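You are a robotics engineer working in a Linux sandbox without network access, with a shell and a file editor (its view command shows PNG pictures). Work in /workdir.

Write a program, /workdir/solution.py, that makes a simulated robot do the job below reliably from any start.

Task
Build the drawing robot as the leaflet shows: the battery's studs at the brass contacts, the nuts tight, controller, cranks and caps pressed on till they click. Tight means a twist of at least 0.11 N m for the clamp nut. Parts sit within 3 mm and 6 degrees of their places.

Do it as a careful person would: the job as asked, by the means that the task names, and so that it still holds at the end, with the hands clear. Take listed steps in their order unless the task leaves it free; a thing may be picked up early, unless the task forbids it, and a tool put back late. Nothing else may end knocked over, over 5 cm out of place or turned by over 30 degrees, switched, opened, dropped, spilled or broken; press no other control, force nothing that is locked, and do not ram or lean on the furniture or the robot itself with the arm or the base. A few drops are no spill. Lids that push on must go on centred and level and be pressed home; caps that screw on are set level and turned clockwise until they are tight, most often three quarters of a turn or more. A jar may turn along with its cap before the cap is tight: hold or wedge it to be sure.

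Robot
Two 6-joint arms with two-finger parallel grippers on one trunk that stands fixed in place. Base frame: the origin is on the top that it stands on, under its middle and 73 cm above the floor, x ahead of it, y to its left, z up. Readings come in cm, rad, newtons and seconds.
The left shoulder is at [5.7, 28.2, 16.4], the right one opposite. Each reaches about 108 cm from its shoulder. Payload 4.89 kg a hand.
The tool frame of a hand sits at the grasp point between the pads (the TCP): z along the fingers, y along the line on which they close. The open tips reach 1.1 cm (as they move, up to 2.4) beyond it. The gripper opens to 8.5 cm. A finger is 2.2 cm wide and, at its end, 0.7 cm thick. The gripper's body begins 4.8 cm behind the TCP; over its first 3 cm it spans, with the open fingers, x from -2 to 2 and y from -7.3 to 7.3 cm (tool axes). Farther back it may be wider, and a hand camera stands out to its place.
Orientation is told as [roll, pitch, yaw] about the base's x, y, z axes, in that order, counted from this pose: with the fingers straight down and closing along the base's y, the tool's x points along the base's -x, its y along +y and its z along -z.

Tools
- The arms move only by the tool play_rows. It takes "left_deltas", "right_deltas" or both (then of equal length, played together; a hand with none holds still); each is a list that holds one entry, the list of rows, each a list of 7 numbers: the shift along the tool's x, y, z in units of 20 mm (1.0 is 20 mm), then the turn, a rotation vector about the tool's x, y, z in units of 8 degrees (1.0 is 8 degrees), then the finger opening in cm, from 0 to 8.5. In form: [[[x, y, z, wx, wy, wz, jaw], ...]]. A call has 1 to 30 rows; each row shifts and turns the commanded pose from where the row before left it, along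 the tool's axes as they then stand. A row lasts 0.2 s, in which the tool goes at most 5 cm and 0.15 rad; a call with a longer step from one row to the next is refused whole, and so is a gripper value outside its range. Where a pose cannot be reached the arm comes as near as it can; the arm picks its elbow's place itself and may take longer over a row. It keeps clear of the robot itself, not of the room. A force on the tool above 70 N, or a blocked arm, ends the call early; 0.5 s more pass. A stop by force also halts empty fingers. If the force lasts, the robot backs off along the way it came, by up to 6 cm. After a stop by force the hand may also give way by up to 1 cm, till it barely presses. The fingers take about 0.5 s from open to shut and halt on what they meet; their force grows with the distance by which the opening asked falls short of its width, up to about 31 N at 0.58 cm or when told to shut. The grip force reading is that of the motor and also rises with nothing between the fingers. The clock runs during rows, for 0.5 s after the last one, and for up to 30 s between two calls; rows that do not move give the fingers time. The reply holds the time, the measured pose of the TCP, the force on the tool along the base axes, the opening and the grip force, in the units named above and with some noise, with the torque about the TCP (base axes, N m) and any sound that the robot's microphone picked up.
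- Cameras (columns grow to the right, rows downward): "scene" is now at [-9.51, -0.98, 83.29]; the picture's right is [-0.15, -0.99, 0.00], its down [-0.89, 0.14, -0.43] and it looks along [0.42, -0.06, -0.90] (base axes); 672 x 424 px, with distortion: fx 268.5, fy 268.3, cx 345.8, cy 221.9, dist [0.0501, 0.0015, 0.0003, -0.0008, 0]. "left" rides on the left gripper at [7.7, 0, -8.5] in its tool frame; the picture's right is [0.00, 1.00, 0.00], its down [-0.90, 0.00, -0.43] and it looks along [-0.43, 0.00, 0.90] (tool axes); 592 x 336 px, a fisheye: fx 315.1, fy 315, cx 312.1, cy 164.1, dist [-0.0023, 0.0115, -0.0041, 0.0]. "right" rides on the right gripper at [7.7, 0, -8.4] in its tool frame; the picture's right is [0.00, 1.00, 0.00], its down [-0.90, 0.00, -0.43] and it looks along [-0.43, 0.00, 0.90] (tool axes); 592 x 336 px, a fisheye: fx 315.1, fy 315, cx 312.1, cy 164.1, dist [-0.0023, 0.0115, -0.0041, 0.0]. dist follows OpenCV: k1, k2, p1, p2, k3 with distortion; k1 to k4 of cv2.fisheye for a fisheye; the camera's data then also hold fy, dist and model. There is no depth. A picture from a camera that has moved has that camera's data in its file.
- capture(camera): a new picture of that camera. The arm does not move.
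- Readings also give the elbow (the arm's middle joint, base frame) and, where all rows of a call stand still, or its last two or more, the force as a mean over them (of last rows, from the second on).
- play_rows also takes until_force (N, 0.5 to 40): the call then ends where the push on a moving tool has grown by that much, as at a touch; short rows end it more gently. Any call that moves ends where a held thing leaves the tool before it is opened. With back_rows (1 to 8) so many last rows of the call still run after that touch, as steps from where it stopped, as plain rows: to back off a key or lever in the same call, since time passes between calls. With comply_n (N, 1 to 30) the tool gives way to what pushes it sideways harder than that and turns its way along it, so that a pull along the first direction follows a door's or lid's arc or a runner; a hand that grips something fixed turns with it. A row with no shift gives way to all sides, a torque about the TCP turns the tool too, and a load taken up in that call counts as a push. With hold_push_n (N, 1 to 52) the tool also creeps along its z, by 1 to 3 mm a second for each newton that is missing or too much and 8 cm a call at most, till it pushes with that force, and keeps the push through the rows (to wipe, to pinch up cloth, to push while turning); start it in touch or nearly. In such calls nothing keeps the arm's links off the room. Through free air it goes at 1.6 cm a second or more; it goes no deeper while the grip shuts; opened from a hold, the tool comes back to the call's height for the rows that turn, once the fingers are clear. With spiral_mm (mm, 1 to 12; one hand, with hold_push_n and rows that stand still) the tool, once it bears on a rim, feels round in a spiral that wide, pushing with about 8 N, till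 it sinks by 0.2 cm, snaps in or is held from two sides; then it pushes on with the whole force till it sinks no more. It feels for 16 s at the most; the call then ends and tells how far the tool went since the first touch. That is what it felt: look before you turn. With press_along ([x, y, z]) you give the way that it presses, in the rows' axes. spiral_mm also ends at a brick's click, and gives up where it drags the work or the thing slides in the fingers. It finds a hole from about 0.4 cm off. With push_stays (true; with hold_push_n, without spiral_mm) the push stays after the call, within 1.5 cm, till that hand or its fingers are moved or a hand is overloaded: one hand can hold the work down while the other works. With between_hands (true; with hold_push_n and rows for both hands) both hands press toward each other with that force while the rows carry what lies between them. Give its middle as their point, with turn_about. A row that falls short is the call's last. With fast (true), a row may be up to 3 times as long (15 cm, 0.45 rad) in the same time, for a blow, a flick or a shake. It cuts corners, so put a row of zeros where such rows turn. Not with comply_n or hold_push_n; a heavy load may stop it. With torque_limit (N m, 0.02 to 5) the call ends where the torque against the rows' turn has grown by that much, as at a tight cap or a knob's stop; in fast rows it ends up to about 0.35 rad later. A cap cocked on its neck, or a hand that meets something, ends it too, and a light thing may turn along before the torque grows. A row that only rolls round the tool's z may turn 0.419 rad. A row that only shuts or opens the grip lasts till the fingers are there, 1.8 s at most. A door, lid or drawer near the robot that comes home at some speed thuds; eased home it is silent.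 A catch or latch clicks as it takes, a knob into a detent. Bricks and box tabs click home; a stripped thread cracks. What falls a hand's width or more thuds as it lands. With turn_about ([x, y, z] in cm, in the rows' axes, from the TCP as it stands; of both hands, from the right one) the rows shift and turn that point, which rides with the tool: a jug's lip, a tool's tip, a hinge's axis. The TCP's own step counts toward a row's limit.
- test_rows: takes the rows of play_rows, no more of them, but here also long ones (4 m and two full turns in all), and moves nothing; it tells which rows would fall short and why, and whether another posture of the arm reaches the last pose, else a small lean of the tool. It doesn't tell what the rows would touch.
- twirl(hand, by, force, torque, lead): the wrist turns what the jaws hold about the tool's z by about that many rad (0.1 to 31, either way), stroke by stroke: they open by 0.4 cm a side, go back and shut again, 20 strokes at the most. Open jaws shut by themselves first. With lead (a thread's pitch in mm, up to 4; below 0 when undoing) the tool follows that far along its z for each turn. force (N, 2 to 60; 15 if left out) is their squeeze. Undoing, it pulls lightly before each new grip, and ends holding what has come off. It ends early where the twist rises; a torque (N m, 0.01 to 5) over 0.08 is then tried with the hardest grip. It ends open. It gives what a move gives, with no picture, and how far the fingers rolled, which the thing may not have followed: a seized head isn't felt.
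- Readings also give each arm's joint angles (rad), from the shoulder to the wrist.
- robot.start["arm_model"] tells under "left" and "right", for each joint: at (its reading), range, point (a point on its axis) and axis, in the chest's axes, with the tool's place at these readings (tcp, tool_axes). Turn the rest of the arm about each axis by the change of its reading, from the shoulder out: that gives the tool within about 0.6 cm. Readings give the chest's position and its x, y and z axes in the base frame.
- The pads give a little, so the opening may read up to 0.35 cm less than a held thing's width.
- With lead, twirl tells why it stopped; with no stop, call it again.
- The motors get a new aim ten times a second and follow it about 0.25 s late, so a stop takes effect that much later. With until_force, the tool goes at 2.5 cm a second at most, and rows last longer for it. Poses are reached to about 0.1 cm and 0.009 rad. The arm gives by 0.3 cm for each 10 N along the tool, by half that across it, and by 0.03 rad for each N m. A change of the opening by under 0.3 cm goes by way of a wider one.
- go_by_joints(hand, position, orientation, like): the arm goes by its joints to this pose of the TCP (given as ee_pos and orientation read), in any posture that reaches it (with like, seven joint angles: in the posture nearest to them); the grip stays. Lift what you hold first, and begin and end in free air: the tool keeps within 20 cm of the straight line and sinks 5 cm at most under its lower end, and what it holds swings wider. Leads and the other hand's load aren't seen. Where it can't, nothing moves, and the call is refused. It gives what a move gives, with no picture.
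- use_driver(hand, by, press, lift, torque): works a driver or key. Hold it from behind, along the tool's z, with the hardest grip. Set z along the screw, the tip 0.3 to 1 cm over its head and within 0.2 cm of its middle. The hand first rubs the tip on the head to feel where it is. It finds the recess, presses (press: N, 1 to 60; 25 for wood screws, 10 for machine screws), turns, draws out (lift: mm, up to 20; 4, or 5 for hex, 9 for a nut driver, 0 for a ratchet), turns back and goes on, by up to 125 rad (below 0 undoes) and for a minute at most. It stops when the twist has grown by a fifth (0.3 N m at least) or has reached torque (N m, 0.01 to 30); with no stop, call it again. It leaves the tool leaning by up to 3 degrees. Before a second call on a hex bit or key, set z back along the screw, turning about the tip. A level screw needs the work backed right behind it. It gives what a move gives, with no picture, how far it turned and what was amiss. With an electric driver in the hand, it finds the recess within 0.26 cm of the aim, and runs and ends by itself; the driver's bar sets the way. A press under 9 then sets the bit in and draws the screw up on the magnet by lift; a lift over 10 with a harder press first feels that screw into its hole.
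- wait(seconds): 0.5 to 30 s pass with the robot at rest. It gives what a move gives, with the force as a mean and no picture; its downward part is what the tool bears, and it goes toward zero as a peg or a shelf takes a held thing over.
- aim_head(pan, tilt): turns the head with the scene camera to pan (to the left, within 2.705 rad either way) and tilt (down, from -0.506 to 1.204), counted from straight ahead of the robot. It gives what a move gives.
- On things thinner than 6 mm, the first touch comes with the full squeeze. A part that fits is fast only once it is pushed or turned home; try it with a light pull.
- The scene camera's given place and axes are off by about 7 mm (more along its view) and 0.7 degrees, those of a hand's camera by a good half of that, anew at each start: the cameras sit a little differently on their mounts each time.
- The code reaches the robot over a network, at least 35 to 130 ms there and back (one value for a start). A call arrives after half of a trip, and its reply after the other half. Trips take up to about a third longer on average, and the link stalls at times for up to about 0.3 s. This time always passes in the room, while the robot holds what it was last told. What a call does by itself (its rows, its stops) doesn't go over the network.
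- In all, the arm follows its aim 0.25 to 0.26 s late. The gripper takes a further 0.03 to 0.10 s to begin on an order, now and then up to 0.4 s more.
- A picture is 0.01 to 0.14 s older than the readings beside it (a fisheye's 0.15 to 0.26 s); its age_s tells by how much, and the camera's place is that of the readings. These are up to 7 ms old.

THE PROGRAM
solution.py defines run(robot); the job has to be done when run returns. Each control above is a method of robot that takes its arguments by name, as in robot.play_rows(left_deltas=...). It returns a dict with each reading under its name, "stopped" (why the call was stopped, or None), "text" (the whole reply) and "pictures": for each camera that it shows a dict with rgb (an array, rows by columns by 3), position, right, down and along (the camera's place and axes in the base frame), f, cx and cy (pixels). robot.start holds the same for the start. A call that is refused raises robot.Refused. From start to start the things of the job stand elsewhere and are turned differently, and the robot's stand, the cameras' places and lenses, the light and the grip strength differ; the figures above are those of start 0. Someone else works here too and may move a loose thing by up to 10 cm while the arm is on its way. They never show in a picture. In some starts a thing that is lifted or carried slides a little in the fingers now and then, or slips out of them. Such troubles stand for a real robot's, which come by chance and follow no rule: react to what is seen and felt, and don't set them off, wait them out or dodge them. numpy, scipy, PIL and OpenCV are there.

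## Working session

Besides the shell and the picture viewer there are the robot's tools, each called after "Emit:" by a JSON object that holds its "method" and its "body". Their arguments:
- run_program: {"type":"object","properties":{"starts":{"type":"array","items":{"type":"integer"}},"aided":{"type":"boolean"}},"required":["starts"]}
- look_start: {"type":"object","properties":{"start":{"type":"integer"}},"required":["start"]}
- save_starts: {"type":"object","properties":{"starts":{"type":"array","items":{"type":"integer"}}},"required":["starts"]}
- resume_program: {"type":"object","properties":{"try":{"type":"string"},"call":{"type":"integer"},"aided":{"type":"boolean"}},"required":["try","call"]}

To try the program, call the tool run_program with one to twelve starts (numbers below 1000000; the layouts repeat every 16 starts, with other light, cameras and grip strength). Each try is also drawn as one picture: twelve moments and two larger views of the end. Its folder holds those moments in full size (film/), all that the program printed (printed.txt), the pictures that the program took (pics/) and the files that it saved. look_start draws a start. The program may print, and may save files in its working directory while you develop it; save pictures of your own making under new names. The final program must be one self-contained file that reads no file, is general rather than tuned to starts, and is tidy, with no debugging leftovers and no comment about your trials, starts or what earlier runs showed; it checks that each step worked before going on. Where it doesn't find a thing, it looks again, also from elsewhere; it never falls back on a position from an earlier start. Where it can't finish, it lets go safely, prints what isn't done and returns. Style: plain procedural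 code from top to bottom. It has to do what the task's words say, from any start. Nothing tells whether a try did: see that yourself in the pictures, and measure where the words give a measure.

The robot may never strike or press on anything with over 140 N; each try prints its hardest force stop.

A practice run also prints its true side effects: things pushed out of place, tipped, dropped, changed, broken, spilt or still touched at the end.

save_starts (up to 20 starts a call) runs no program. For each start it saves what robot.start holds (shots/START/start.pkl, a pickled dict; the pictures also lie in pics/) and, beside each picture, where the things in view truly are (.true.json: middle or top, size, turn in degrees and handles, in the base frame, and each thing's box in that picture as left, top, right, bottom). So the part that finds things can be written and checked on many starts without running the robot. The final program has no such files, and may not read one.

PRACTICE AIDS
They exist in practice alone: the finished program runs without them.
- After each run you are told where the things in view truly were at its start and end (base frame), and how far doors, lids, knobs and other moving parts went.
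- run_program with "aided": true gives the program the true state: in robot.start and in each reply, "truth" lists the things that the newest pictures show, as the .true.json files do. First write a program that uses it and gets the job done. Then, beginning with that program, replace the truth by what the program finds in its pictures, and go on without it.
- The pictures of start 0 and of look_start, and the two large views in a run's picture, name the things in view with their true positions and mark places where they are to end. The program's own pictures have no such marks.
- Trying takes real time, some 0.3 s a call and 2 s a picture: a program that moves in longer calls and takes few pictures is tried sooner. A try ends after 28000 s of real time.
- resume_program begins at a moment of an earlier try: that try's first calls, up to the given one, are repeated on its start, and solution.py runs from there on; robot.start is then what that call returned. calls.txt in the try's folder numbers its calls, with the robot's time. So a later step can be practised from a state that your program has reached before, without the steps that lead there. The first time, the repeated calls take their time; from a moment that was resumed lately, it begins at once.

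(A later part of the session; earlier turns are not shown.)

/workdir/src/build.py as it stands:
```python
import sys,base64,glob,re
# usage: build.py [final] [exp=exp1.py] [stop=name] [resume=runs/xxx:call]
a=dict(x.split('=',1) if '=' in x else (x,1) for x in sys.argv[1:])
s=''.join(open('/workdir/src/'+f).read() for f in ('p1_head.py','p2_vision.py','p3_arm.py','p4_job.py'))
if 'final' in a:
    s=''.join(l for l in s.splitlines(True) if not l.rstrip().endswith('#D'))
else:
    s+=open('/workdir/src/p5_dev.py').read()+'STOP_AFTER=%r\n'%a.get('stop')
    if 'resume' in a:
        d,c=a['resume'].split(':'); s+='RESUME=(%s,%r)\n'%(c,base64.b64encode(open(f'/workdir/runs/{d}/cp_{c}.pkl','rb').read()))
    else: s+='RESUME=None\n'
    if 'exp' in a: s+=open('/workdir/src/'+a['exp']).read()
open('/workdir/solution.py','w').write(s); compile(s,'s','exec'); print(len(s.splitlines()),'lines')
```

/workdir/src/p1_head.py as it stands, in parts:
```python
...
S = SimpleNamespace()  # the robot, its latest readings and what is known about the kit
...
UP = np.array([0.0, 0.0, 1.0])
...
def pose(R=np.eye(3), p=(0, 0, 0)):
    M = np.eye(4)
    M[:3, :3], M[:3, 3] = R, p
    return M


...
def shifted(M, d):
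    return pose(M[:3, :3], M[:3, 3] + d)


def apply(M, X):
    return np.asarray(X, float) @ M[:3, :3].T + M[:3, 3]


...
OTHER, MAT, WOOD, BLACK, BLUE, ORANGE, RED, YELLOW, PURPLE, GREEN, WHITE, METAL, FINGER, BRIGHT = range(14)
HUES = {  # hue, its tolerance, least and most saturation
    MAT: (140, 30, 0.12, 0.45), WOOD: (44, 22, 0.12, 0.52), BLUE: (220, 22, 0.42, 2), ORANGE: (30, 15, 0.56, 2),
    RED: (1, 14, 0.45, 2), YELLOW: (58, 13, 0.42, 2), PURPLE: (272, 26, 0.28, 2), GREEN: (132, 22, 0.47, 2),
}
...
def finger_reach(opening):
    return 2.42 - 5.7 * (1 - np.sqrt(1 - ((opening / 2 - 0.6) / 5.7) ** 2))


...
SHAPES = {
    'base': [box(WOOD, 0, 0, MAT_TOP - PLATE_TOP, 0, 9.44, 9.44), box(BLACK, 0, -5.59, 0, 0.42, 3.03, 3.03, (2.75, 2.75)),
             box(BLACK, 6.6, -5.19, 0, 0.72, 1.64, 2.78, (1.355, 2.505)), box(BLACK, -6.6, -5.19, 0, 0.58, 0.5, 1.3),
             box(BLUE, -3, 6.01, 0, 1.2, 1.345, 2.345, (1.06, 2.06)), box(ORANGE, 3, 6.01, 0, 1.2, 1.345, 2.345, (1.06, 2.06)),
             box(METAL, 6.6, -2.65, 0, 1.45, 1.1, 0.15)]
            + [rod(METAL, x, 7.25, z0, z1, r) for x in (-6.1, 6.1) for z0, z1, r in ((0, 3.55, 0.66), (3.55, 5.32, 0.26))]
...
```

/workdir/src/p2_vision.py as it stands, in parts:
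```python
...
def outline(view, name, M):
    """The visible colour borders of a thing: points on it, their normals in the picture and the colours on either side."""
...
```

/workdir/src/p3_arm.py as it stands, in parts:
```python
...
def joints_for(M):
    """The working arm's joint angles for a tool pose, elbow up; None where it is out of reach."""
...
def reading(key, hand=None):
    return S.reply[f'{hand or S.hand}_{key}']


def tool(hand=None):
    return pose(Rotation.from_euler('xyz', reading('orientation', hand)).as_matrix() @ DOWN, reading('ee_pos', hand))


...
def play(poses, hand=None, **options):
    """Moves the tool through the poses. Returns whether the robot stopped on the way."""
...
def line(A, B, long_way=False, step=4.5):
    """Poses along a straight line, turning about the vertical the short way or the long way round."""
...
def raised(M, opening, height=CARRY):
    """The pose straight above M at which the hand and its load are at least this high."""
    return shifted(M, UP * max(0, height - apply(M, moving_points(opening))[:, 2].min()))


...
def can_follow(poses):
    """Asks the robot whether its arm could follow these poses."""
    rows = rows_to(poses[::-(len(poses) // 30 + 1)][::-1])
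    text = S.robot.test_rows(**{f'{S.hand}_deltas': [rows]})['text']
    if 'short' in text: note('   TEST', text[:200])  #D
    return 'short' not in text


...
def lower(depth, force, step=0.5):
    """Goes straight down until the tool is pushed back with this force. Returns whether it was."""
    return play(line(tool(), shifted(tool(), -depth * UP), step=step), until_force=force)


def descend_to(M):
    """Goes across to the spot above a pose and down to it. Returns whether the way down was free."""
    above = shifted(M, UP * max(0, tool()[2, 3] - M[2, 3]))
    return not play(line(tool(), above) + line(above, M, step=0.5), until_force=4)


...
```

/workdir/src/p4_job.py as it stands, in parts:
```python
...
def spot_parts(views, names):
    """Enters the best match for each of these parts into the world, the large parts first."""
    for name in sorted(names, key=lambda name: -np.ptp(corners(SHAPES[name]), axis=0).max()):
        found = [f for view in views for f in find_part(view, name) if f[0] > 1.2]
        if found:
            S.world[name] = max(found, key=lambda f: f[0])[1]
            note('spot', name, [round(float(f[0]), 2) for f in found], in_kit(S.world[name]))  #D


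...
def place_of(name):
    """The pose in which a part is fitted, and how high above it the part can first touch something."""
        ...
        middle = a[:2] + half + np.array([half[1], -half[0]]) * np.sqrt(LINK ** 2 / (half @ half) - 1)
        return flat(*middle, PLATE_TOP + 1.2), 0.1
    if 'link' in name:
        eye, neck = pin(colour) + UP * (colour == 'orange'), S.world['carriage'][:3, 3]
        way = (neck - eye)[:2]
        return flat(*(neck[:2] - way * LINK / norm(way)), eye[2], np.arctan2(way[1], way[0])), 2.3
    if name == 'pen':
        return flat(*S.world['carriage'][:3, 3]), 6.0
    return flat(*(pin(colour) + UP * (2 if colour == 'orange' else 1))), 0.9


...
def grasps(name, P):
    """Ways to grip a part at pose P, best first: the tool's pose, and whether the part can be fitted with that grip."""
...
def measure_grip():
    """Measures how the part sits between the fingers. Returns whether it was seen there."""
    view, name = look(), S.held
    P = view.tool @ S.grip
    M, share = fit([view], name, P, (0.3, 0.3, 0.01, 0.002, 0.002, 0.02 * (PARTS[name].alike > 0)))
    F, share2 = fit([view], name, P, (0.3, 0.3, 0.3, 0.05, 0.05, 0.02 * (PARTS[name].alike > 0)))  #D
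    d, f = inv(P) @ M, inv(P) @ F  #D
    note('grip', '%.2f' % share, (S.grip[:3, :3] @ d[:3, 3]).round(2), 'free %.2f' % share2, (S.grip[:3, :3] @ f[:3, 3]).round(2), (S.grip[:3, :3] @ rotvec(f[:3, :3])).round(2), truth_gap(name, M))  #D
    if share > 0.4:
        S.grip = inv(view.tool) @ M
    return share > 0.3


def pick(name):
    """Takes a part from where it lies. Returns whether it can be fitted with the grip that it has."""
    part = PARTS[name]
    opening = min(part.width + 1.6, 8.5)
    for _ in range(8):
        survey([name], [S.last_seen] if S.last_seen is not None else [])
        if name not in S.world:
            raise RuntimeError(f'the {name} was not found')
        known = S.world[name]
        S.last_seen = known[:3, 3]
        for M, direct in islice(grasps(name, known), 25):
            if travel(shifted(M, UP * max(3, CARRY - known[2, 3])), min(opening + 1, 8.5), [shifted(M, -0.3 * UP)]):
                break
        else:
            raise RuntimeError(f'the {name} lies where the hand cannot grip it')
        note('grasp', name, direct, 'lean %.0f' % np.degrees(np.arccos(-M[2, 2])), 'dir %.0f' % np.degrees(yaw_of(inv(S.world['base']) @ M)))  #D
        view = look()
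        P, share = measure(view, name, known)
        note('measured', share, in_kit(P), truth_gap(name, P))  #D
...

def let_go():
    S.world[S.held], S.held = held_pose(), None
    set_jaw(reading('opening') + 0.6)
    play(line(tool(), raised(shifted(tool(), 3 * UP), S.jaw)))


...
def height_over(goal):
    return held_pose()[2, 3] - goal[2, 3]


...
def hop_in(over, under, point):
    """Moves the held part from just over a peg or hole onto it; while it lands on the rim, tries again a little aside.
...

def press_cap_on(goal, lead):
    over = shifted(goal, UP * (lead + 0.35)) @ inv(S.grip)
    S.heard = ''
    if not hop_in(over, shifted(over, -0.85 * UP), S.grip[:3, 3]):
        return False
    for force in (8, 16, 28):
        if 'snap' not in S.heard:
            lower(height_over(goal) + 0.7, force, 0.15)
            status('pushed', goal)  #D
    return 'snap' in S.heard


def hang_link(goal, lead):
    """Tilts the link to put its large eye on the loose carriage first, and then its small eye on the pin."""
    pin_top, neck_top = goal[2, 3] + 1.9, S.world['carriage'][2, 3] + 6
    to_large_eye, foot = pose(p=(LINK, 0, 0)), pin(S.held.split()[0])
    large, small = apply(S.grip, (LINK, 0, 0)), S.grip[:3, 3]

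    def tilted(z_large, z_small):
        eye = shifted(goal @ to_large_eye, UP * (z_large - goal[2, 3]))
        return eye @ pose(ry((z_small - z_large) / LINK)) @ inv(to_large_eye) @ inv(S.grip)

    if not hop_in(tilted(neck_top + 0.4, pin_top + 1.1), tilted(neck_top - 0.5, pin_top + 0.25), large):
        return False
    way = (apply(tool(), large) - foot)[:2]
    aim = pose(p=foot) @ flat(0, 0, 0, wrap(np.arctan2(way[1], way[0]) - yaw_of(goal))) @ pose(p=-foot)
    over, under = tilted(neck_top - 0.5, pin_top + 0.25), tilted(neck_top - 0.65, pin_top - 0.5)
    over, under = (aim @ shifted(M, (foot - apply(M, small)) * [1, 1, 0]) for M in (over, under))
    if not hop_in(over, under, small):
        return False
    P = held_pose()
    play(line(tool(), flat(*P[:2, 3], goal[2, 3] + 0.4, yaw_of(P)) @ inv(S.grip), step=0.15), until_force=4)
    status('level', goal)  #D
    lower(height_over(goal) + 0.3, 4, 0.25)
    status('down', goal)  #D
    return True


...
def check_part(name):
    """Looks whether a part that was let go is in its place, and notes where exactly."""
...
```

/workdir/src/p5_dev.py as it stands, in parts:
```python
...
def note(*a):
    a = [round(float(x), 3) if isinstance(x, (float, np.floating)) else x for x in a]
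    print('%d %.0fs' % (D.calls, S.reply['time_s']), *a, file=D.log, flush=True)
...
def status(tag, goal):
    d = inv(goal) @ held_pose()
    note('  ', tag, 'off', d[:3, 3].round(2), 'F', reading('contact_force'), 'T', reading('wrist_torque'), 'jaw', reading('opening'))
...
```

```bash
cd /workdir/src && python3 - <<'E'
s=open('p1_head.py').read()
s=s.replace("WOOD: (44, 22, 0.12, 0.52), BLUE: (220, 22, 0.42, 2), ORANGE: (30, 15, 0.56, 2),","WOOD: (44, 22, 0.12, 0.47), BLUE: (222, 22, 0.34, 2), ORANGE: (30, 14, 0.46, 2),")
s=s.replace("YELLOW: (58, 13, 0.42, 2)","YELLOW: (55, 13, 0.44, 2)")
open('p1_head.py','w').write(s)
s=open('p3_arm.py').read()
s=s.replace("    return not play(line(tool(), above) + line(above, M, step=0.5), until_force=4)","    play(line(tool(), above) + line(above, M, step=0.5), until_force=4)\n    return tool()[2, 3] < M[2, 3] + 0.25")
s=s.replace("    if 'short' in text: note('   TEST', text[:200])  #D\n","    if 'short' in text: note('   TEST', text[28:100], joints_for(poses[-1]))  #D\n")
open('p3_arm.py','w').write(s)
s=open('p4_job.py').read()
s=s.replace("if f[0] > 1.2]","if f[0] > 1.05]").replace("islice(grasps(name, known), 25)","islice(grasps(name, known), 80)")
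s=s.replace("(2 if colour == 'orange' else 1))), 0.9","(2 if colour == 'orange' else 1))), 0.7")
a=s.index('def press_cap_on'); b=s.index('def hang_link')
s=s[:a]+'''def press_cap_on(goal, lead):
    over = shifted(goal, UP * (lead + 0.35)) @ inv(S.grip)
    S.heard = ''
    if not hop_in(over, shifted(over, -0.85 * UP), S.grip[:3, 3]):
        return False
    lower(height_over(goal) + 0.6, 10, 0.15)
    status('pushed', goal)  #D
    return True


def press_home(name):
    """Presses a part that has not clicked yet with the tips of the shut fingers."""
    solid, P = SHAPES[name][0], place_of(name)[0]
    top = apply(P, (0, 0, solid[5]))
    R = tool()[:3, :3]
    M = pose(R, top + 0.9 * UP - R[:, 2] * finger_reach(0.6))
    S.jaw = 0.6
    play(line(tool(), shifted(M, 1.5 * UP)) + [shifted(M, 1.5 * UP)] * 2)
    for force in (12, 20):
        if 'snap' not in S.heard:
            lower(tool()[2, 3] - M[2, 3] + 2, force, 0.2)
            note('   thumb', force, (tool()[:3, 3] - M[:3, 3]).round(2) + 0.9 * UP, reading('contact_force'))  #D
    play(line(tool(), raised(shifted(tool(), 3 * UP), S.jaw)))
    return 'snap' in S.heard


'''+s[b:]
s=s.replace('''            let_go()
            if check_part(name):''','''            let_go()
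            if 'cap' in name and 'snap' not in S.heard and not press_home(name):
                raise RuntimeError(f'the {name} did not click')
            if check_part(name):''')
s=s.replace("    return share > 0.3\n\n\ndef pick","    return share > 0.3 or len(outline(view, name, P)[0]) < 20\n\n\ndef pick")
open('p4_job.py','w').write(s)
E
python3 build.py
```

```text
1317 lines
```

Emit:
{"method": "run_program", "body": {"starts": [5,6,8,9,10,11,12,13,14,15,17,33], "aided": true}}

```text
start 5: the program ran to its end; ended at 848 s after 509 calls; force stops 0; side effects: none; picture: runs/016_start5/film.png
truly, at the start (base frame, cm): blue servo middle [14.8, -7.1, 3.3], turned 45.0 degrees; blue link middle [4.9, -22.6, 1.4], turned -45.0 degrees; orange servo middle [38.2, 16.3, 3.3], turned 45.0 degrees; orange link middle [53.7, 26.2, 1.4], turned -45.0 degrees; servo bar middle [23.0, -31.5, 1.4], turned 45.0 degrees; elbow spacer middle [53.7, 16.3, 1.4], turned 45.0 degrees; drawing tile middle [52.3, 3.5, 1.5], turned 45.0 degrees; pen carriage middle [58.0, 10.6, 3.9], turned 45.0 degrees; plotter pen middle [62.9, 15.6, 5.6], turned 45.0 degrees; block battery middle [17.0, -26.9, 1.8], turned 135.0 degrees; plotter controller middle [27.2, -20.2, 1.7], turned 45.0 degrees; clamp nut middle [6.7, -13.1, 1.6], turned 45.0 degrees; clamp nut middle [44.2, 24.4, 1.6], turned 45.0 degrees; blue crank middle [19.6, -14.4, 2.3], turned 45.0 degrees; orange crank middle [45.5, 11.5, 2.8], turned 45.0 degrees; blue elbow cap middle [10.3, -18.7, 1.6], turned 45.0 degrees
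truly, at the end (base frame, cm): blue servo middle [26.5, 0.3, 4.2], turned 46.0 degrees; blue link middle [31.3, -5.6, 7.3], turned 0.0 degrees; orange servo middle [30.8, 4.7, 4.2], turned 45.0 degrees; orange link middle [36.8, 0.0, 8.3], turned -89.0 degrees; servo bar middle [27.8, 3.3, 5.9], turned 44.0 degrees; elbow spacer middle [36.7, 5.9, 7.2], turned 98.0 degrees; drawing tile middle [36.8, -5.7, 2.4], turned 45.0 degrees; pen carriage middle [36.9, -5.6, 6.0], turned 60.0 degrees; plotter pen middle [36.9, -5.7, 7.7], turned -14.0 degrees; block battery middle [41.2, -0.7, 2.7], turned 45.0 degrees; plotter controller middle [31.8, -10.1, 2.6], turned 45.0 degrees; clamp nut middle [32.1, 7.6, 7.1], turned -42.0 degrees; clamp nut middle [23.5, -1.0, 7.1], turned 31.0 degrees; blue crank middle [26.3, -2.8, 7.2], turned 46.0 degrees; orange crank middle [33.9, 5.0, 7.7], turned 45.0 degrees; blue elbow cap middle [25.4, -5.6, 8.5], turned 30.0 degrees

start 6: the program ran to its end; ended at 87 s after 67 calls; force stops 0; side effects: none; picture: runs/016_start6/film.png
truly, at the start (base frame, cm): blue servo middle [14.8, -7.1, 3.3], turned 45.0 degrees; blue link middle [4.9, -22.6, 1.4], turned -45.0 degrees; orange servo middle [38.2, 16.3, 3.3], turned 45.0 degrees; orange link middle [53.7, 26.2, 1.4], turned -45.0 degrees; servo bar middle [23.0, -31.5, 1.4], turned 45.0 degrees; elbow spacer middle [53.7, 16.3, 1.4], turned 45.0 degrees; drawing tile middle [52.3, 3.5, 1.5], turned 45.0 degrees; pen carriage middle [58.0, 10.6, 3.9], turned 45.0 degrees; plotter pen middle [62.9, 15.6, 5.6], turned 45.0 degrees; block battery middle [17.0, -26.9, 1.8], turned 135.0 degrees; plotter controller middle [27.2, -20.2, 1.7], turned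 45.0 degrees; clamp nut middle [6.7, -13.1, 1.6], turned 45.0 degrees; clamp nut middle [44.2, 24.4, 1.6], turned 45.0 degrees; blue crank middle [19.6, -14.4, 2.3], turned 45.0 degrees; orange crank middle [45.5, 11.5, 2.8], turned 45.0 degrees; blue elbow cap middle [10.3, -18.7, 1.6], turned 45.0 degrees
truly, at the end (base frame, cm): blue servo middle [14.9, -7.1, 3.3], turned 45.0 degrees; blue link middle [4.9, -22.6, 1.4], turned -45.0 degrees; orange servo middle [38.2, 16.3, 3.3], turned 45.0 degrees; orange link middle [53.7, 26.2, 1.4], turned -45.0 degrees; servo bar middle [23.0, -31.5, 1.4], turned 45.0 degrees; elbow spacer middle [53.7, 16.3, 1.4], turned 45.0 degrees; drawing tile middle [36.9, -5.8, 2.4], turned 45.0 degrees; pen carriage middle [58.0, 10.6, 3.9], turned 45.0 degrees; plotter pen middle [62.9, 15.6, 5.6], turned 45.0 degrees; block battery middle [17.1, -26.9, 1.8], turned 137.0 degrees; plotter controller middle [27.2, -20.2, 1.7], turned 45.0 degrees; clamp nut middle [6.7, -13.1, 1.6], turned 45.0 degrees; clamp nut middle [44.2, 24.4, 1.6], turned 45.0 degrees; blue crank middle [19.6, -14.4, 2.3], turned 45.0 degrees; orange crank middle [45.5, 11.5, 2.8], turned 45.0 degrees; blue elbow cap middle [10.3, -18.7, 1.6], turned 45.0 degrees
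Stopped: the battery cannot be brought to its place

start 8: the program ran to its end; ended at 877 s after 477 calls; force stops 0; side effects: none; picture: runs/016_start8/film.png
truly, at the start (base frame, cm): blue servo middle [14.8, -7.1, 3.3], turned 45.0 degrees; blue link middle [4.9, -22.6, 1.4], turned -45.0 degrees; orange servo middle [38.2, 16.3, 3.3], turned 45.0 degrees; orange link middle [53.7, 26.2, 1.4], turned -45.0 degrees; servo bar middle [23.0, -31.5, 1.4], turned 45.0 degrees; elbow spacer middle [53.7, 16.3, 1.4], turned 45.0 degrees; drawing tile middle [52.3, 3.5, 1.5], turned 45.0 degrees; pen carriage middle [58.0, 10.6, 3.9], turned 45.0 degrees; plotter pen middle [62.9, 15.6, 5.6], turned 45.0 degrees; block battery middle [17.0, -26.9, 1.8], turned 135.0 degrees; plotter controller middle [27.2, -20.2, 1.7], turned 45.0 degrees; clamp nut middle [6.7, -13.1, 1.6], turned 45.0 degrees; clamp nut middle [44.2, 24.4, 1.6], turned 45.0 degrees; blue crank middle [19.6, -14.4, 2.3], turned 45.0 degrees; orange crank middle [45.5, 11.5, 2.8], turned 45.0 degrees; blue elbow cap middle [10.3, -18.7, 1.6], turned 45.0 degrees
truly, at the end (base frame, cm): blue servo middle [26.4, 0.4, 4.2], turned 45.0 degrees; blue link middle [31.2, -5.6, 7.3], turned 0.0 degrees; orange servo middle [30.8, 4.7, 4.2], turned 45.0 degrees; orange link middle [36.7, 0.0, 8.3], turned -90.0 degrees; servo bar middle [27.8, 3.4, 5.9], turned 45.0 degrees; elbow spacer middle [36.7, 5.9, 7.2], turned 24.0 degrees; drawing tile middle [36.8, -5.7, 2.4], turned 45.0 degrees; pen carriage middle [36.8, -5.6, 6.0], turned 68.0 degrees; plotter pen middle [36.8, -5.6, 7.7], turned -14.0 degrees; block battery middle [41.1, -0.8, 2.7], turned 45.0 degrees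; plotter controller middle [31.8, -10.1, 2.6], turned 45.0 degrees; clamp nut middle [23.4, -0.9, 7.1], turned 30.0 degrees; clamp nut middle [32.1, 7.7, 7.1], turned -31.0 degrees; blue crank middle [26.2, -2.8, 7.2], turned 45.0 degrees; orange crank middle [33.9, 5.0, 7.7], turned 45.0 degrees; blue elbow cap middle [25.2, -5.6, 8.5], turned 60.0 degrees

start 9: the program ran to its end; ended at 790 s after 418 calls; force stops 0; side effects: none; picture: runs/016_start9/film.png
truly, at the start (base frame, cm): blue servo middle [21.9, 0.0, 3.3], turned 45.0 degrees; blue link middle [12.0, -15.5, 1.4], turned -45.0 degrees; orange servo middle [45.3, 23.3, 3.3], turned 45.0 degrees; orange link middle [60.8, 33.3, 1.4], turned -45.0 degrees; servo bar middle [30.1, -24.4, 1.4], turned 45.0 degrees; elbow spacer middle [60.8, 23.3, 1.4], turned 45.0 degrees; drawing tile middle [59.4, 10.6, 1.5], turned 45.0 degrees; pen carriage middle [65.1, 17.7, 3.9], turned 45.0 degrees; plotter pen middle [70.0, 22.6, 5.6], turned 45.0 degrees; block battery middle [24.0, -19.8, 1.8], turned 135.0 degrees; plotter controller middle [34.3, -13.1, 1.7], turned 45.0 degrees; clamp nut middle [13.8, -6.0, 1.6], turned 45.0 degrees; clamp nut middle [51.3, 31.5, 1.6], turned 45.0 degrees; blue crank middle [26.6, -7.3, 2.3], turned 45.0 degrees; orange crank middle [52.6, 18.6, 2.8], turned 45.0 degrees; blue elbow cap middle [17.3, -11.7, 1.6], turned 45.0 degrees
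truly, at the end (base frame, cm): blue servo middle [33.5, 7.5, 4.2], turned 45.0 degrees; blue link middle [38.3, 1.4, 7.3], turned -1.0 degrees; orange servo middle [37.8, 11.7, 4.2], turned 44.0 degrees; orange link middle [43.8, 6.9, 8.3], turned -90.0 degrees; servo bar middle [34.7, 10.4, 5.9], turned 45.0 degrees; elbow spacer middle [43.7, 12.9, 7.2], turned 75.0 degrees; drawing tile middle [43.8, 1.4, 2.4], turned 45.0 degrees; pen carriage middle [43.9, 1.3, 6.0], turned -1.0 degrees; plotter pen middle [43.8, 1.3, 7.7], turned 105.0 degrees; block battery middle [48.2, 6.3, 2.7], turned 45.0 degrees; plotter controller middle [38.9, -3.0, 2.6], turned 46.0 degrees; clamp nut middle [30.5, 6.1, 7.1], turned 29.0 degrees; clamp nut middle [39.1, 14.7, 7.1], turned 32.0 degrees; blue crank middle [33.3, 4.4, 7.2], turned 45.0 degrees; orange crank middle [40.9, 12.0, 7.7], turned 44.0 degrees; blue elbow cap middle [32.3, 1.6, 8.5], turned 75.0 degrees

start 10: the program ran to its end; ended at 797 s after 468 calls; force stops 0; side effects: none; picture: runs/016_start10/film.png
truly, at the start (base frame, cm): blue servo middle [14.8, -7.1, 3.3], turned 45.0 degrees; blue link middle [4.9, -22.6, 1.4], turned -45.0 degrees; orange servo middle [38.2, 16.3, 3.3], turned 45.0 degrees; orange link middle [53.7, 26.2, 1.4], turned -45.0 degrees; servo bar middle [23.0, -31.5, 1.4], turned 45.0 degrees; elbow spacer middle [53.7, 16.3, 1.4], turned 45.0 degrees; drawing tile middle [52.3, 3.5, 1.5], turned 45.0 degrees; pen carriage middle [58.0, 10.6, 3.9], turned 45.0 degrees; plotter pen middle [62.9, 15.6, 5.6], turned 45.0 degrees; block battery middle [17.0, -26.9, 1.8], turned 135.0 degrees; plotter controller middle [27.2, -20.2, 1.7], turned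 45.0 degrees; clamp nut middle [6.7, -13.1, 1.6], turned 45.0 degrees; clamp nut middle [44.2, 24.4, 1.6], turned 45.0 degrees; blue crank middle [19.6, -14.4, 2.3], turned 45.0 degrees; orange crank middle [45.5, 11.5, 2.8], turned 45.0 degrees; blue elbow cap middle [10.3, -18.7, 1.6], turned 45.0 degrees
truly, at the end (base frame, cm): blue servo middle [26.4, 0.4, 4.2], turned 45.0 degrees; blue link middle [31.2, -5.6, 7.3], turned 0.0 degrees; orange servo middle [30.7, 4.6, 4.2], turned 45.0 degrees; orange link middle [36.7, -0.1, 8.3], turned -90.0 degrees; servo bar middle [27.7, 3.4, 5.9], turned 45.0 degrees; elbow spacer middle [36.6, 5.8, 7.2], turned 76.0 degrees; drawing tile middle [36.7, -5.7, 2.4], turned 45.0 degrees; pen carriage middle [36.8, -5.6, 6.0], turned 30.0 degrees; plotter pen middle [36.7, -5.7, 7.7], turned -15.0 degrees; block battery middle [41.1, -0.8, 2.7], turned 45.0 degrees; plotter controller middle [31.8, -10.1, 2.6], turned 45.0 degrees; clamp nut middle [32.0, 7.6, 7.1], turned -57.0 degrees; clamp nut middle [23.4, -1.0, 7.1], turned 30.0 degrees; blue crank middle [26.2, -2.7, 7.2], turned 45.0 degrees; orange crank middle [33.9, 4.9, 7.7], turned 45.0 degrees; blue elbow cap middle [25.2, -5.5, 8.5], turned 59.0 degrees

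start 11: the program ran to its end; ended at 747 s after 367 calls; force stops 0; side effects: none; picture: runs/016_start11/film.png
truly, at the start (base frame, cm): blue servo middle [21.9, 0.0, 3.3], turned 45.0 degrees; blue link middle [12.0, -15.5, 1.4], turned -45.0 degrees; orange servo middle [45.3, 23.3, 3.3], turned 45.0 degrees; orange link middle [60.8, 33.3, 1.4], turned -45.0 degrees; servo bar middle [30.1, -24.4, 1.4], turned 45.0 degrees; elbow spacer middle [60.8, 23.3, 1.4], turned 45.0 degrees; drawing tile middle [59.4, 10.6, 1.5], turned 45.0 degrees; pen carriage middle [65.1, 17.7, 3.9], turned 45.0 degrees; plotter pen middle [70.0, 22.6, 5.6], turned 45.0 degrees; block battery middle [24.0, -19.8, 1.8], turned 135.0 degrees; plotter controller middle [34.3, -13.1, 1.7], turned 45.0 degrees; clamp nut middle [13.8, -6.0, 1.6], turned 45.0 degrees; clamp nut middle [51.3, 31.5, 1.6], turned 45.0 degrees; blue crank middle [26.6, -7.3, 2.3], turned 45.0 degrees; orange crank middle [52.6, 18.6, 2.8], turned 45.0 degrees; blue elbow cap middle [17.3, -11.7, 1.6], turned 45.0 degrees
truly, at the end (base frame, cm): blue servo middle [33.5, 7.4, 4.2], turned 45.0 degrees; blue link middle [12.0, -15.5, 1.4], turned -45.0 degrees; orange servo middle [37.8, 11.6, 4.2], turned 44.0 degrees; orange link middle [60.8, 33.3, 1.4], turned -45.0 degrees; servo bar middle [34.8, 10.4, 5.9], turned 45.0 degrees; elbow spacer middle [43.6, 12.7, 7.3], turned 58.0 degrees; drawing tile middle [43.8, 1.4, 2.4], turned 45.0 degrees; pen carriage middle [22.1, -1.0, 3.9], turned -31.0 degrees; plotter pen middle [70.0, 22.6, 5.6], turned 45.0 degrees; block battery middle [48.2, 6.3, 2.7], turned 45.0 degrees; plotter controller middle [38.9, -3.0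, 2.6], turned 45.0 degrees; clamp nut middle [39.1, 14.7, 7.1], turned -49.0 degrees; clamp nut middle [30.5, 6.1, 7.1], turned 34.0 degrees; blue crank middle [33.3, 4.3, 7.3], turned 46.0 degrees; orange crank middle [40.9, 11.8, 7.7], turned 44.0 degrees; blue elbow cap middle [17.3, -11.7, 1.6], turned 45.0 degrees
Stopped: the carriage could not be fitted

start 12: the program ran to its end; ended at 761 s after 422 calls; force stops 0; side effects: none; picture: runs/016_start12/film.png
truly, at the start (base frame, cm): blue servo middle [14.8, -7.1, 3.3], turned 45.0 degrees; blue link middle [4.9, -22.6, 1.4], turned -45.0 degrees; orange servo middle [38.2, 16.3, 3.3], turned 45.0 degrees; orange link middle [53.7, 26.2, 1.4], turned -45.0 degrees; servo bar middle [23.0, -31.5, 1.4], turned 45.0 degrees; elbow spacer middle [53.7, 16.3, 1.4], turned 45.0 degrees; drawing tile middle [52.3, 3.5, 1.5], turned 45.0 degrees; pen carriage middle [58.0, 10.6, 3.9], turned 45.0 degrees; plotter pen middle [62.9, 15.6, 5.6], turned 45.0 degrees; block battery middle [17.0, -26.9, 1.8], turned 135.0 degrees; plotter controller middle [27.2, -20.2, 1.7], turned 45.0 degrees; clamp nut middle [6.7, -13.1, 1.6], turned 45.0 degrees; clamp nut middle [44.2, 24.4, 1.6], turned 45.0 degrees; blue crank middle [19.6, -14.4, 2.3], turned 45.0 degrees; orange crank middle [45.5, 11.5, 2.8], turned 45.0 degrees; blue elbow cap middle [10.3, -18.7, 1.6], turned 45.0 degrees
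truly, at the end (base frame, cm): blue servo middle [26.5, 0.4, 4.2], turned 46.0 degrees; blue link middle [31.4, -5.6, 7.3], turned -1.0 degrees; orange servo middle [30.7, 4.6, 4.2], turned 45.0 degrees; orange link middle [53.7, 26.2, 1.4], turned -45.0 degrees; servo bar middle [27.6, 3.4, 5.9], turned -135.0 degrees; elbow spacer middle [36.5, 5.8, 7.3], turned 76.0 degrees; drawing tile middle [36.8, -5.6, 2.4], turned 45.0 degrees; pen carriage middle [36.9, -5.7, 6.0], turned 89.0 degrees; plotter pen middle [62.9, 15.6, 5.6], turned 45.0 degrees; block battery middle [41.2, -0.7, 2.7], turned 45.0 degrees; plotter controller middle [31.8, -10.1, 2.6], turned 45.0 degrees; clamp nut middle [23.4, -0.9, 7.1], turned 51.0 degrees; clamp nut middle [32.1, 7.7, 7.1], turned 27.0 degrees; blue crank middle [26.3, -2.7, 7.2], turned 46.0 degrees; orange crank middle [33.8, 4.9, 7.7], turned 46.0 degrees; blue elbow cap middle [10.2, -18.7, 1.6], turned 45.0 degrees
Stopped: the orange link was not found

start 13: the program ran to its end; ended at 931 s after 511 calls; force stops 0; side effects: none; picture: runs/016_start13/film.png
truly, at the start (base frame, cm): blue servo middle [21.9, 0.0, 3.3], turned 45.0 degrees; blue link middle [12.0, -15.5, 1.4], turned -45.0 degrees; orange servo middle [45.3, 23.3, 3.3], turned 45.0 degrees; orange link middle [60.8, 33.3, 1.4], turned -45.0 degrees; servo bar middle [30.1, -24.4, 1.4], turned 45.0 degrees; elbow spacer middle [60.8, 23.3, 1.4], turned 45.0 degrees; drawing tile middle [59.4, 10.6, 1.5], turned 45.0 degrees; pen carriage middle [65.1, 17.7, 3.9], turned 45.0 degrees; plotter pen middle [70.0, 22.6, 5.6], turned 45.0 degrees; block battery middle [24.0, -19.8, 1.8], turned 135.0 degrees; plotter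 controller middle [34.3, -13.1, 1.7], turned 45.0 degrees; clamp nut middle [13.8, -6.0, 1.6], turned 45.0 degrees; clamp nut middle [51.3, 31.5, 1.6], turned 45.0 degrees; blue crank middle [26.6, -7.3, 2.3], turned 45.0 degrees; orange crank middle [52.6, 18.6, 2.8], turned 45.0 degrees; blue elbow cap middle [17.3, -11.7, 1.6], turned 45.0 degrees
truly, at the end (base frame, cm): blue servo middle [33.5, 7.5, 4.2], turned 45.0 degrees; blue link middle [38.2, 1.6, 7.3], turned -1.0 degrees; orange servo middle [37.8, 11.8, 4.2], turned 44.0 degrees; orange link middle [43.7, 7.0, 8.3], turned -90.0 degrees; servo bar middle [34.7, 10.5, 5.9], turned 45.0 degrees; elbow spacer middle [43.7, 12.9, 7.2], turned 59.0 degrees; drawing tile middle [43.9, 1.5, 2.4], turned 45.0 degrees; pen carriage middle [43.8, 1.5, 6.0], turned -61.0 degrees; plotter pen middle [43.7, 1.6, 7.7], turned 105.0 degrees; block battery middle [48.2, 6.4, 2.7], turned 45.0 degrees; plotter controller middle [38.9, -3.0, 2.6], turned 45.0 degrees; clamp nut middle [39.1, 14.8, 7.1], turned -37.0 degrees; clamp nut middle [30.5, 6.1, 7.1], turned 31.0 degrees; blue crank middle [33.2, 4.4, 7.2], turned 44.0 degrees; orange crank middle [41.0, 12.0, 7.7], turned 44.0 degrees; blue elbow cap middle [32.2, 1.6, 8.5], turned 75.0 degrees

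start 14: the program ran to its end; ended at 98 s after 82 calls; force stops 0; side effects: none; picture: runs/016_start14/film.png
truly, at the start (base frame, cm): blue servo middle [14.8, -7.1, 3.3], turned 45.0 degrees; blue link middle [4.9, -22.6, 1.4], turned -45.0 degrees; orange servo middle [38.2, 16.3, 3.3], turned 45.0 degrees; orange link middle [53.7, 26.2, 1.4], turned -45.0 degrees; servo bar middle [23.0, -31.5, 1.4], turned 45.0 degrees; elbow spacer middle [53.7, 16.3, 1.4], turned 45.0 degrees; drawing tile middle [52.3, 3.5, 1.5], turned 45.0 degrees; pen carriage middle [58.0, 10.6, 3.9], turned 45.0 degrees; plotter pen middle [62.9, 15.6, 5.6], turned 45.0 degrees; block battery middle [17.0, -26.9, 1.8], turned 135.0 degrees; plotter controller middle [27.2, -20.2, 1.7], turned 45.0 degrees; clamp nut middle [6.7, -13.1, 1.6], turned 45.0 degrees; clamp nut middle [44.2, 24.4, 1.6], turned 45.0 degrees; blue crank middle [19.6, -14.4, 2.3], turned 45.0 degrees; orange crank middle [45.5, 11.5, 2.8], turned 45.0 degrees; blue elbow cap middle [10.3, -18.7, 1.6], turned 45.0 degrees
truly, at the end (base frame, cm): blue servo middle [14.9, -7.1, 3.3], turned 45.0 degrees; blue link middle [4.9, -22.6, 1.4], turned -45.0 degrees; orange servo middle [38.2, 16.3, 3.3], turned 45.0 degrees; orange link middle [53.7, 26.2, 1.4], turned -45.0 degrees; servo bar middle [23.0, -31.5, 1.4], turned 45.0 degrees; elbow spacer middle [53.7, 16.3, 1.4], turned 45.0 degrees; drawing tile middle [36.7, -5.5, 2.6], turned 44.0 degrees; pen carriage middle [58.0, 10.6, 3.9], turned 45.0 degrees; plotter pen middle [62.9, 15.6, 5.6], turned 45.0 degrees; block battery middle [17.0, -26.9, 1.8], turned 135.0 degrees; plotter controller middle [27.2, -20.2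, 1.7], turned 45.0 degrees; clamp nut middle [6.7, -13.1, 1.6], turned 45.0 degrees; clamp nut middle [44.2, 24.4, 1.6], turned 45.0 degrees; blue crank middle [19.6, -14.4, 2.3], turned 45.0 degrees; orange crank middle [45.5, 11.5, 2.8], turned 45.0 degrees; blue elbow cap middle [10.3, -18.7, 1.6], turned 45.0 degrees
Stopped: the tile is not in its place

start 15: the program ran to its end; ended at 811 s after 454 calls; force stops 0; side effects: none; picture: runs/016_start15/film.png
truly, at the start (base frame, cm): blue servo middle [14.8, -7.1, 3.3], turned 45.0 degrees; blue link middle [4.9, -22.6, 1.4], turned -45.0 degrees; orange servo middle [38.2, 16.3, 3.3], turned 45.0 degrees; orange link middle [53.7, 26.2, 1.4], turned -45.0 degrees; servo bar middle [23.0, -31.5, 1.4], turned 45.0 degrees; elbow spacer middle [53.7, 16.3, 1.4], turned 45.0 degrees; drawing tile middle [52.3, 3.5, 1.5], turned 45.0 degrees; pen carriage middle [58.0, 10.6, 3.9], turned 45.0 degrees; plotter pen middle [62.9, 15.6, 5.6], turned 45.0 degrees; block battery middle [17.0, -26.9, 1.8], turned 135.0 degrees; plotter controller middle [27.2, -20.2, 1.7], turned 45.0 degrees; clamp nut middle [6.7, -13.1, 1.6], turned 45.0 degrees; clamp nut middle [44.2, 24.4, 1.6], turned 45.0 degrees; blue crank middle [19.6, -14.4, 2.3], turned 45.0 degrees; orange crank middle [45.5, 11.5, 2.8], turned 45.0 degrees; blue elbow cap middle [10.3, -18.7, 1.6], turned 45.0 degrees
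truly, at the end (base frame, cm): blue servo middle [26.5, 0.4, 4.2], turned 46.0 degrees; blue link middle [31.3, -5.6, 7.3], turned -1.0 degrees; orange servo middle [30.8, 4.7, 4.2], turned 45.0 degrees; orange link middle [36.8, -0.1, 8.3], turned -89.0 degrees; servo bar middle [27.7, 3.4, 5.9], turned 45.0 degrees; elbow spacer middle [36.7, 5.9, 7.2], turned 83.0 degrees; drawing tile middle [36.8, -5.7, 2.4], turned 45.0 degrees; pen carriage middle [36.9, -5.7, 6.0], turned 60.0 degrees; plotter pen middle [36.9, -5.7, 7.7], turned 1.0 degrees; block battery middle [41.2, -0.7, 2.7], turned 45.0 degrees; plotter controller middle [31.8, -10.1, 2.6], turned 45.0 degrees; clamp nut middle [32.1, 7.7, 7.1], turned -52.0 degrees; clamp nut middle [23.4, -0.9, 7.1], turned 31.0 degrees; blue crank middle [26.3, -2.7, 7.2], turned 46.0 degrees; orange crank middle [33.9, 5.0, 7.7], turned 45.0 degrees; blue elbow cap middle [25.4, -5.5, 8.5], turned 15.0 degrees

start 17: the program ran to its end; ended at 742 s after 368 calls; force stops 0; side effects: none; picture: runs/016_start17/film.png
truly, at the start (base frame, cm): blue servo middle [42.4, -20.5, 3.3], turned 135.0 degrees; blue link middle [58.0, -30.4, 1.4], turned 45.0 degrees; orange servo middle [19.1, 2.8, 3.3], turned 135.0 degrees; orange link middle [9.2, 18.4, 1.4], turned 45.0 degrees; servo bar middle [66.8, -12.4, 1.4], turned 135.0 degrees; elbow spacer middle [19.1, 18.4, 1.4], turned 135.0 degrees; drawing tile middle [31.8, 17.0, 1.5], turned 135.0 degrees; pen carriage middle [24.7, 22.6, 3.9], turned 135.0 degrees; plotter pen middle [19.8, 27.6, 5.6], turned 135.0 degrees; block battery middle [62.2, -18.4, 1.8], turned -135.0 degrees; plotter controller middle [55.5, -8.1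, 1.7], turned 135.0 degrees; clamp nut middle [48.4, -28.6, 1.6], turned 135.0 degrees; clamp nut middle [11.0, 8.8, 1.6], turned 135.0 degrees; blue crank middle [49.8, -15.8, 2.3], turned 135.0 degrees; orange crank middle [23.8, 10.2, 2.8], turned 135.0 degrees; blue elbow cap middle [54.1, -25.1, 1.6], turned 135.0 degrees
truly, at the end (base frame, cm): blue servo middle [34.9, -8.9, 4.2], turned 135.0 degrees; blue link middle [40.9, -4.1, 7.3], turned 90.0 degrees; orange servo middle [30.6, -4.6, 4.2], turned 135.0 degrees; orange link middle [35.4, 1.4, 8.3], turned 0.0 degrees; servo bar middle [31.9, -7.6, 5.9], turned 134.0 degrees; elbow spacer middle [29.5, 1.3, 7.2], turned 92.0 degrees; drawing tile middle [41.0, 1.5, 2.4], turned -45.0 degrees; pen carriage middle [40.9, 1.5, 6.0], turned 105.0 degrees; plotter pen middle [40.9, 1.5, 7.7], turned 165.0 degrees; block battery middle [36.1, 5.9, 2.7], turned 135.0 degrees; plotter controller middle [45.4, -3.5, 2.6], turned 135.0 degrees; clamp nut middle [27.7, -3.2, 7.1], turned 40.0 degrees; clamp nut middle [36.3, -11.9, 7.1], turned 88.0 degrees; blue crank middle [38.1, -9.1, 7.2], turned 135.0 degrees; orange crank middle [30.4, -1.4, 7.7], turned 134.0 degrees; blue elbow cap middle [40.9, -10.1, 8.5], turned 164.0 degrees

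start 33: the program ran to its end; ended at 699 s after 330 calls; force stops 0; side effects: none; picture: runs/016_start33/film.png
truly, at the start (base frame, cm): blue servo middle [42.4, -20.5, 3.3], turned 135.0 degrees; blue link middle [58.0, -30.4, 1.4], turned 45.0 degrees; orange servo middle [19.1, 2.8, 3.3], turned 135.0 degrees; orange link middle [9.2, 18.4, 1.4], turned 45.0 degrees; servo bar middle [66.8, -12.4, 1.4], turned 135.0 degrees; elbow spacer middle [19.1, 18.4, 1.4], turned 135.0 degrees; drawing tile middle [31.8, 17.0, 1.5], turned 135.0 degrees; pen carriage middle [24.7, 22.6, 3.9], turned 135.0 degrees; plotter pen middle [19.8, 27.6, 5.6], turned 135.0 degrees; block battery middle [62.2, -18.4, 1.8], turned -135.0 degrees; plotter controller middle [55.5, -8.1, 1.7], turned 135.0 degrees; clamp nut middle [48.4, -28.6, 1.6], turned 135.0 degrees; clamp nut middle [11.0, 8.8, 1.6], turned 135.0 degrees; blue crank middle [49.8, -15.8, 2.3], turned 135.0 degrees; orange crank middle [23.8, 10.2, 2.8], turned 135.0 degrees; blue elbow cap middle [54.1, -25.1, 1.6], turned 135.0 degrees
truly, at the end (base frame, cm): blue servo middle [34.9, -8.8, 4.2], turned 135.0 degrees; blue link middle [58.0, -30.4, 1.4], turned 45.0 degrees; orange servo middle [30.7, -4.6, 4.2], turned 134.0 degrees; orange link middle [9.2, 18.4, 1.4], turned 45.0 degrees; servo bar middle [31.9, -7.6, 5.9], turned 135.0 degrees; elbow spacer middle [29.8, 1.3, 7.3], turned 90.0 degrees; drawing tile middle [41.1, 1.4, 2.4], turned -135.0 degrees; pen carriage middle [41.2, 1.4, 6.0], turned 90.0 degrees; plotter pen middle [19.8, 27.6, 5.6], turned 135.0 degrees; block battery middle [36.1, 5.8, 2.7], turned 134.0 degrees; plotter controller middle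 [45.4, -3.5, 2.6], turned 135.0 degrees; clamp nut middle [27.7, -3.2, 7.1], turned 28.0 degrees; clamp nut middle [36.3, -11.9, 7.1], turned 92.0 degrees; blue crank middle [38.0, -9.1, 7.3], turned 135.0 degrees; orange crank middle [30.6, -1.5, 7.7], turned 133.0 degrees; blue elbow cap middle [54.1, -25.1, 1.6], turned 135.0 degrees
Stopped: the blue link could not be gripped
```

```bash
cd /workdir; for f in runs/016_*/log.txt; do echo "--- $f"; awk '/CHECKPOINT tile$/{p=1} p' $f | grep -E 'spot|!!!!|thumb|thud|left the|leaves|slid' | cut -c1-170 | head -8; done; echo; grep -h TEXT runs/01[56]_*/log.txt | sed -E 's/^[0-9]+ [0-9]+s +TEXT //; s/[-0-9.]+/#/g' | tr '|' '\n' | sed 's/^ //; s/ $//' | sort | uniq -c | sort -rn | cut -c1-220
```

```text
--- runs/016_start10/log.txt
137 179s !!!! blocked 0.352
185 379s !!!! blocked 0.257
247 596s !!!! blocked 0.348
295 650s !!!! blocked 0.474
421 768s !!!! blocked 0.277
--- runs/016_start11/log.txt
62 68s spot tile [1.77] [ 20.55 -14.48  -0.88  -1.13]
83 101s spot battery [1.52] [-28.99  -6.52  -0.88  90.73]
100 142s !!!! not home
--- runs/016_start12/log.txt
59 62s spot tile [1.87] [ 12.72 -14.24  -0.88   3.51]
80 84s spot battery [1.2] [-28.68  -6.54  -0.88 -90.65]
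84 86s spot battery [1.29] [-28.95  -6.53  -0.88  90.4 ]
217 417s !!!! not home
277 622s spot spacer [1.86] [27.51 -1.93 -0.88 -0.  ]
281 628s !!!! blocked 0.268
348 696s spot blue link [1.26] [-34.53  10.97  -0.88 -89.94]
--- runs/016_start13/log.txt
100 146s !!!! blocked 0.274
201 568s !!!! blocked 0.281
249 625s !!!! blocked 0.267
367 765s    TEXT play_rows stopped in row 9 (right hand): the held thing left the tool; the commanded pose is now the measured one
367 768s !!!! LOST orange link 0.0 [ -2.24   6.97  17.73 -90.2 ]
370 770s spot orange link [1.51] [-13.87  12.65  -0.88 -90.28]
--- runs/016_start14/log.txt
56 59s    TEXT play_rows stopped in row 8 (right hand): the held thing left the tool; the commanded pose is now the measured one
56 62s !!!! LOST tile 0.02 [ 1.62 -6.    6.18 -0.03]
59 64s spot tile [1.62] [ 2.56 -9.94 -0.88 -0.85]
--- runs/016_start15/log.txt
225 585s !!!! not home
252 614s !!!! not home
257 619s !!!! not home
--- runs/016_start17/log.txt
362 736s    thumb 12 [ 0.07 -0.03  0.18] [2.1, -0.7, 4.0]
--- runs/016_start33/log.txt
61 87s spot battery [1.67, 1.65] [-28.92  -6.57  -0.88  90.39]
288 660s spot blue link [1.27] [-34.5   11.02  -0.88 -89.86]
294 666s spot blue link [1.25] [-34.46  10.96  -0.88 -89.84]
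300 671s spot blue link [1.26] [-34.46  10.96  -0.88 -89.87]
306 676s spot blue link [1.25] [-34.47  10.98  -0.88 -89.79]
312 682s spot blue link [1.27] [-34.48  10.99  -0.88 -89.86]
318 687s spot blue link [1.33] [-34.48  10.98  -0.88 -89.8 ]
324 693s spot blue link [1.27] [-34.45  10.98  -0.88 -89.96]
--- runs/016_start5/log.txt
44 53s !!!! blocked 0.251
215 558s spot blue crank [1.22] [ -15.96    1.45   -0.88 -155.21]
246 593s !!!! not home
252 599s !!!! not home
260 606s !!!! not home
269 615s spot spacer [1.66] [16.93 -8.63 -0.88 -0.  ]
326 674s spot blue link [1.17] [-34.6   10.96  -0.88 -90.03]
--- runs/016_start6/log.txt
--- runs/016_start8/log.txt
257 654s spot carriage [1.64] [23.46 -2.88 -0.88 -0.  ]
260 656s spot carriage [1.71] [23.13 -2.37 -0.88 -0.  ]
290 687s spot blue link [1.16] [-34.56  11.08  -0.88 -90.03]
298 692s spot blue link [1.17] [-34.52  11.08  -0.88 -89.93]
305 698s spot blue link [1.19] [-34.52  11.06  -0.88 -90.13]
313 704s spot blue link [1.18] [-34.52  11.04  -0.88 -89.99]
--- runs/016_start9/log.txt
144 177s !!!! not home
186 386s !!!! not home
289 646s spot blue link [1.14] [-34.43  11.04  -0.88 -90.06]

     84 twirl fingers rolled: #
     84 strokes: #
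     82 play_rows the right tool went since the first touch: [#, #, #]
     73 stopped in row # (right hand): it sank and bears again, or is held from two sides; the commanded pose is now the measured one
     69 play_rows heard: snap
     32 stopped: the twist at the wrist rose to the torque asked for
     16 play_rows the left tool went since the first touch: [#, #, #]
     15 stopped in row # (left hand): it sank and bears again, or is held from two sides; the commanded pose is now the measured one
      3 heard: snap
      2 play_rows stopped in row # (right hand): the held thing left the tool; the commanded pose is now the measured one
```

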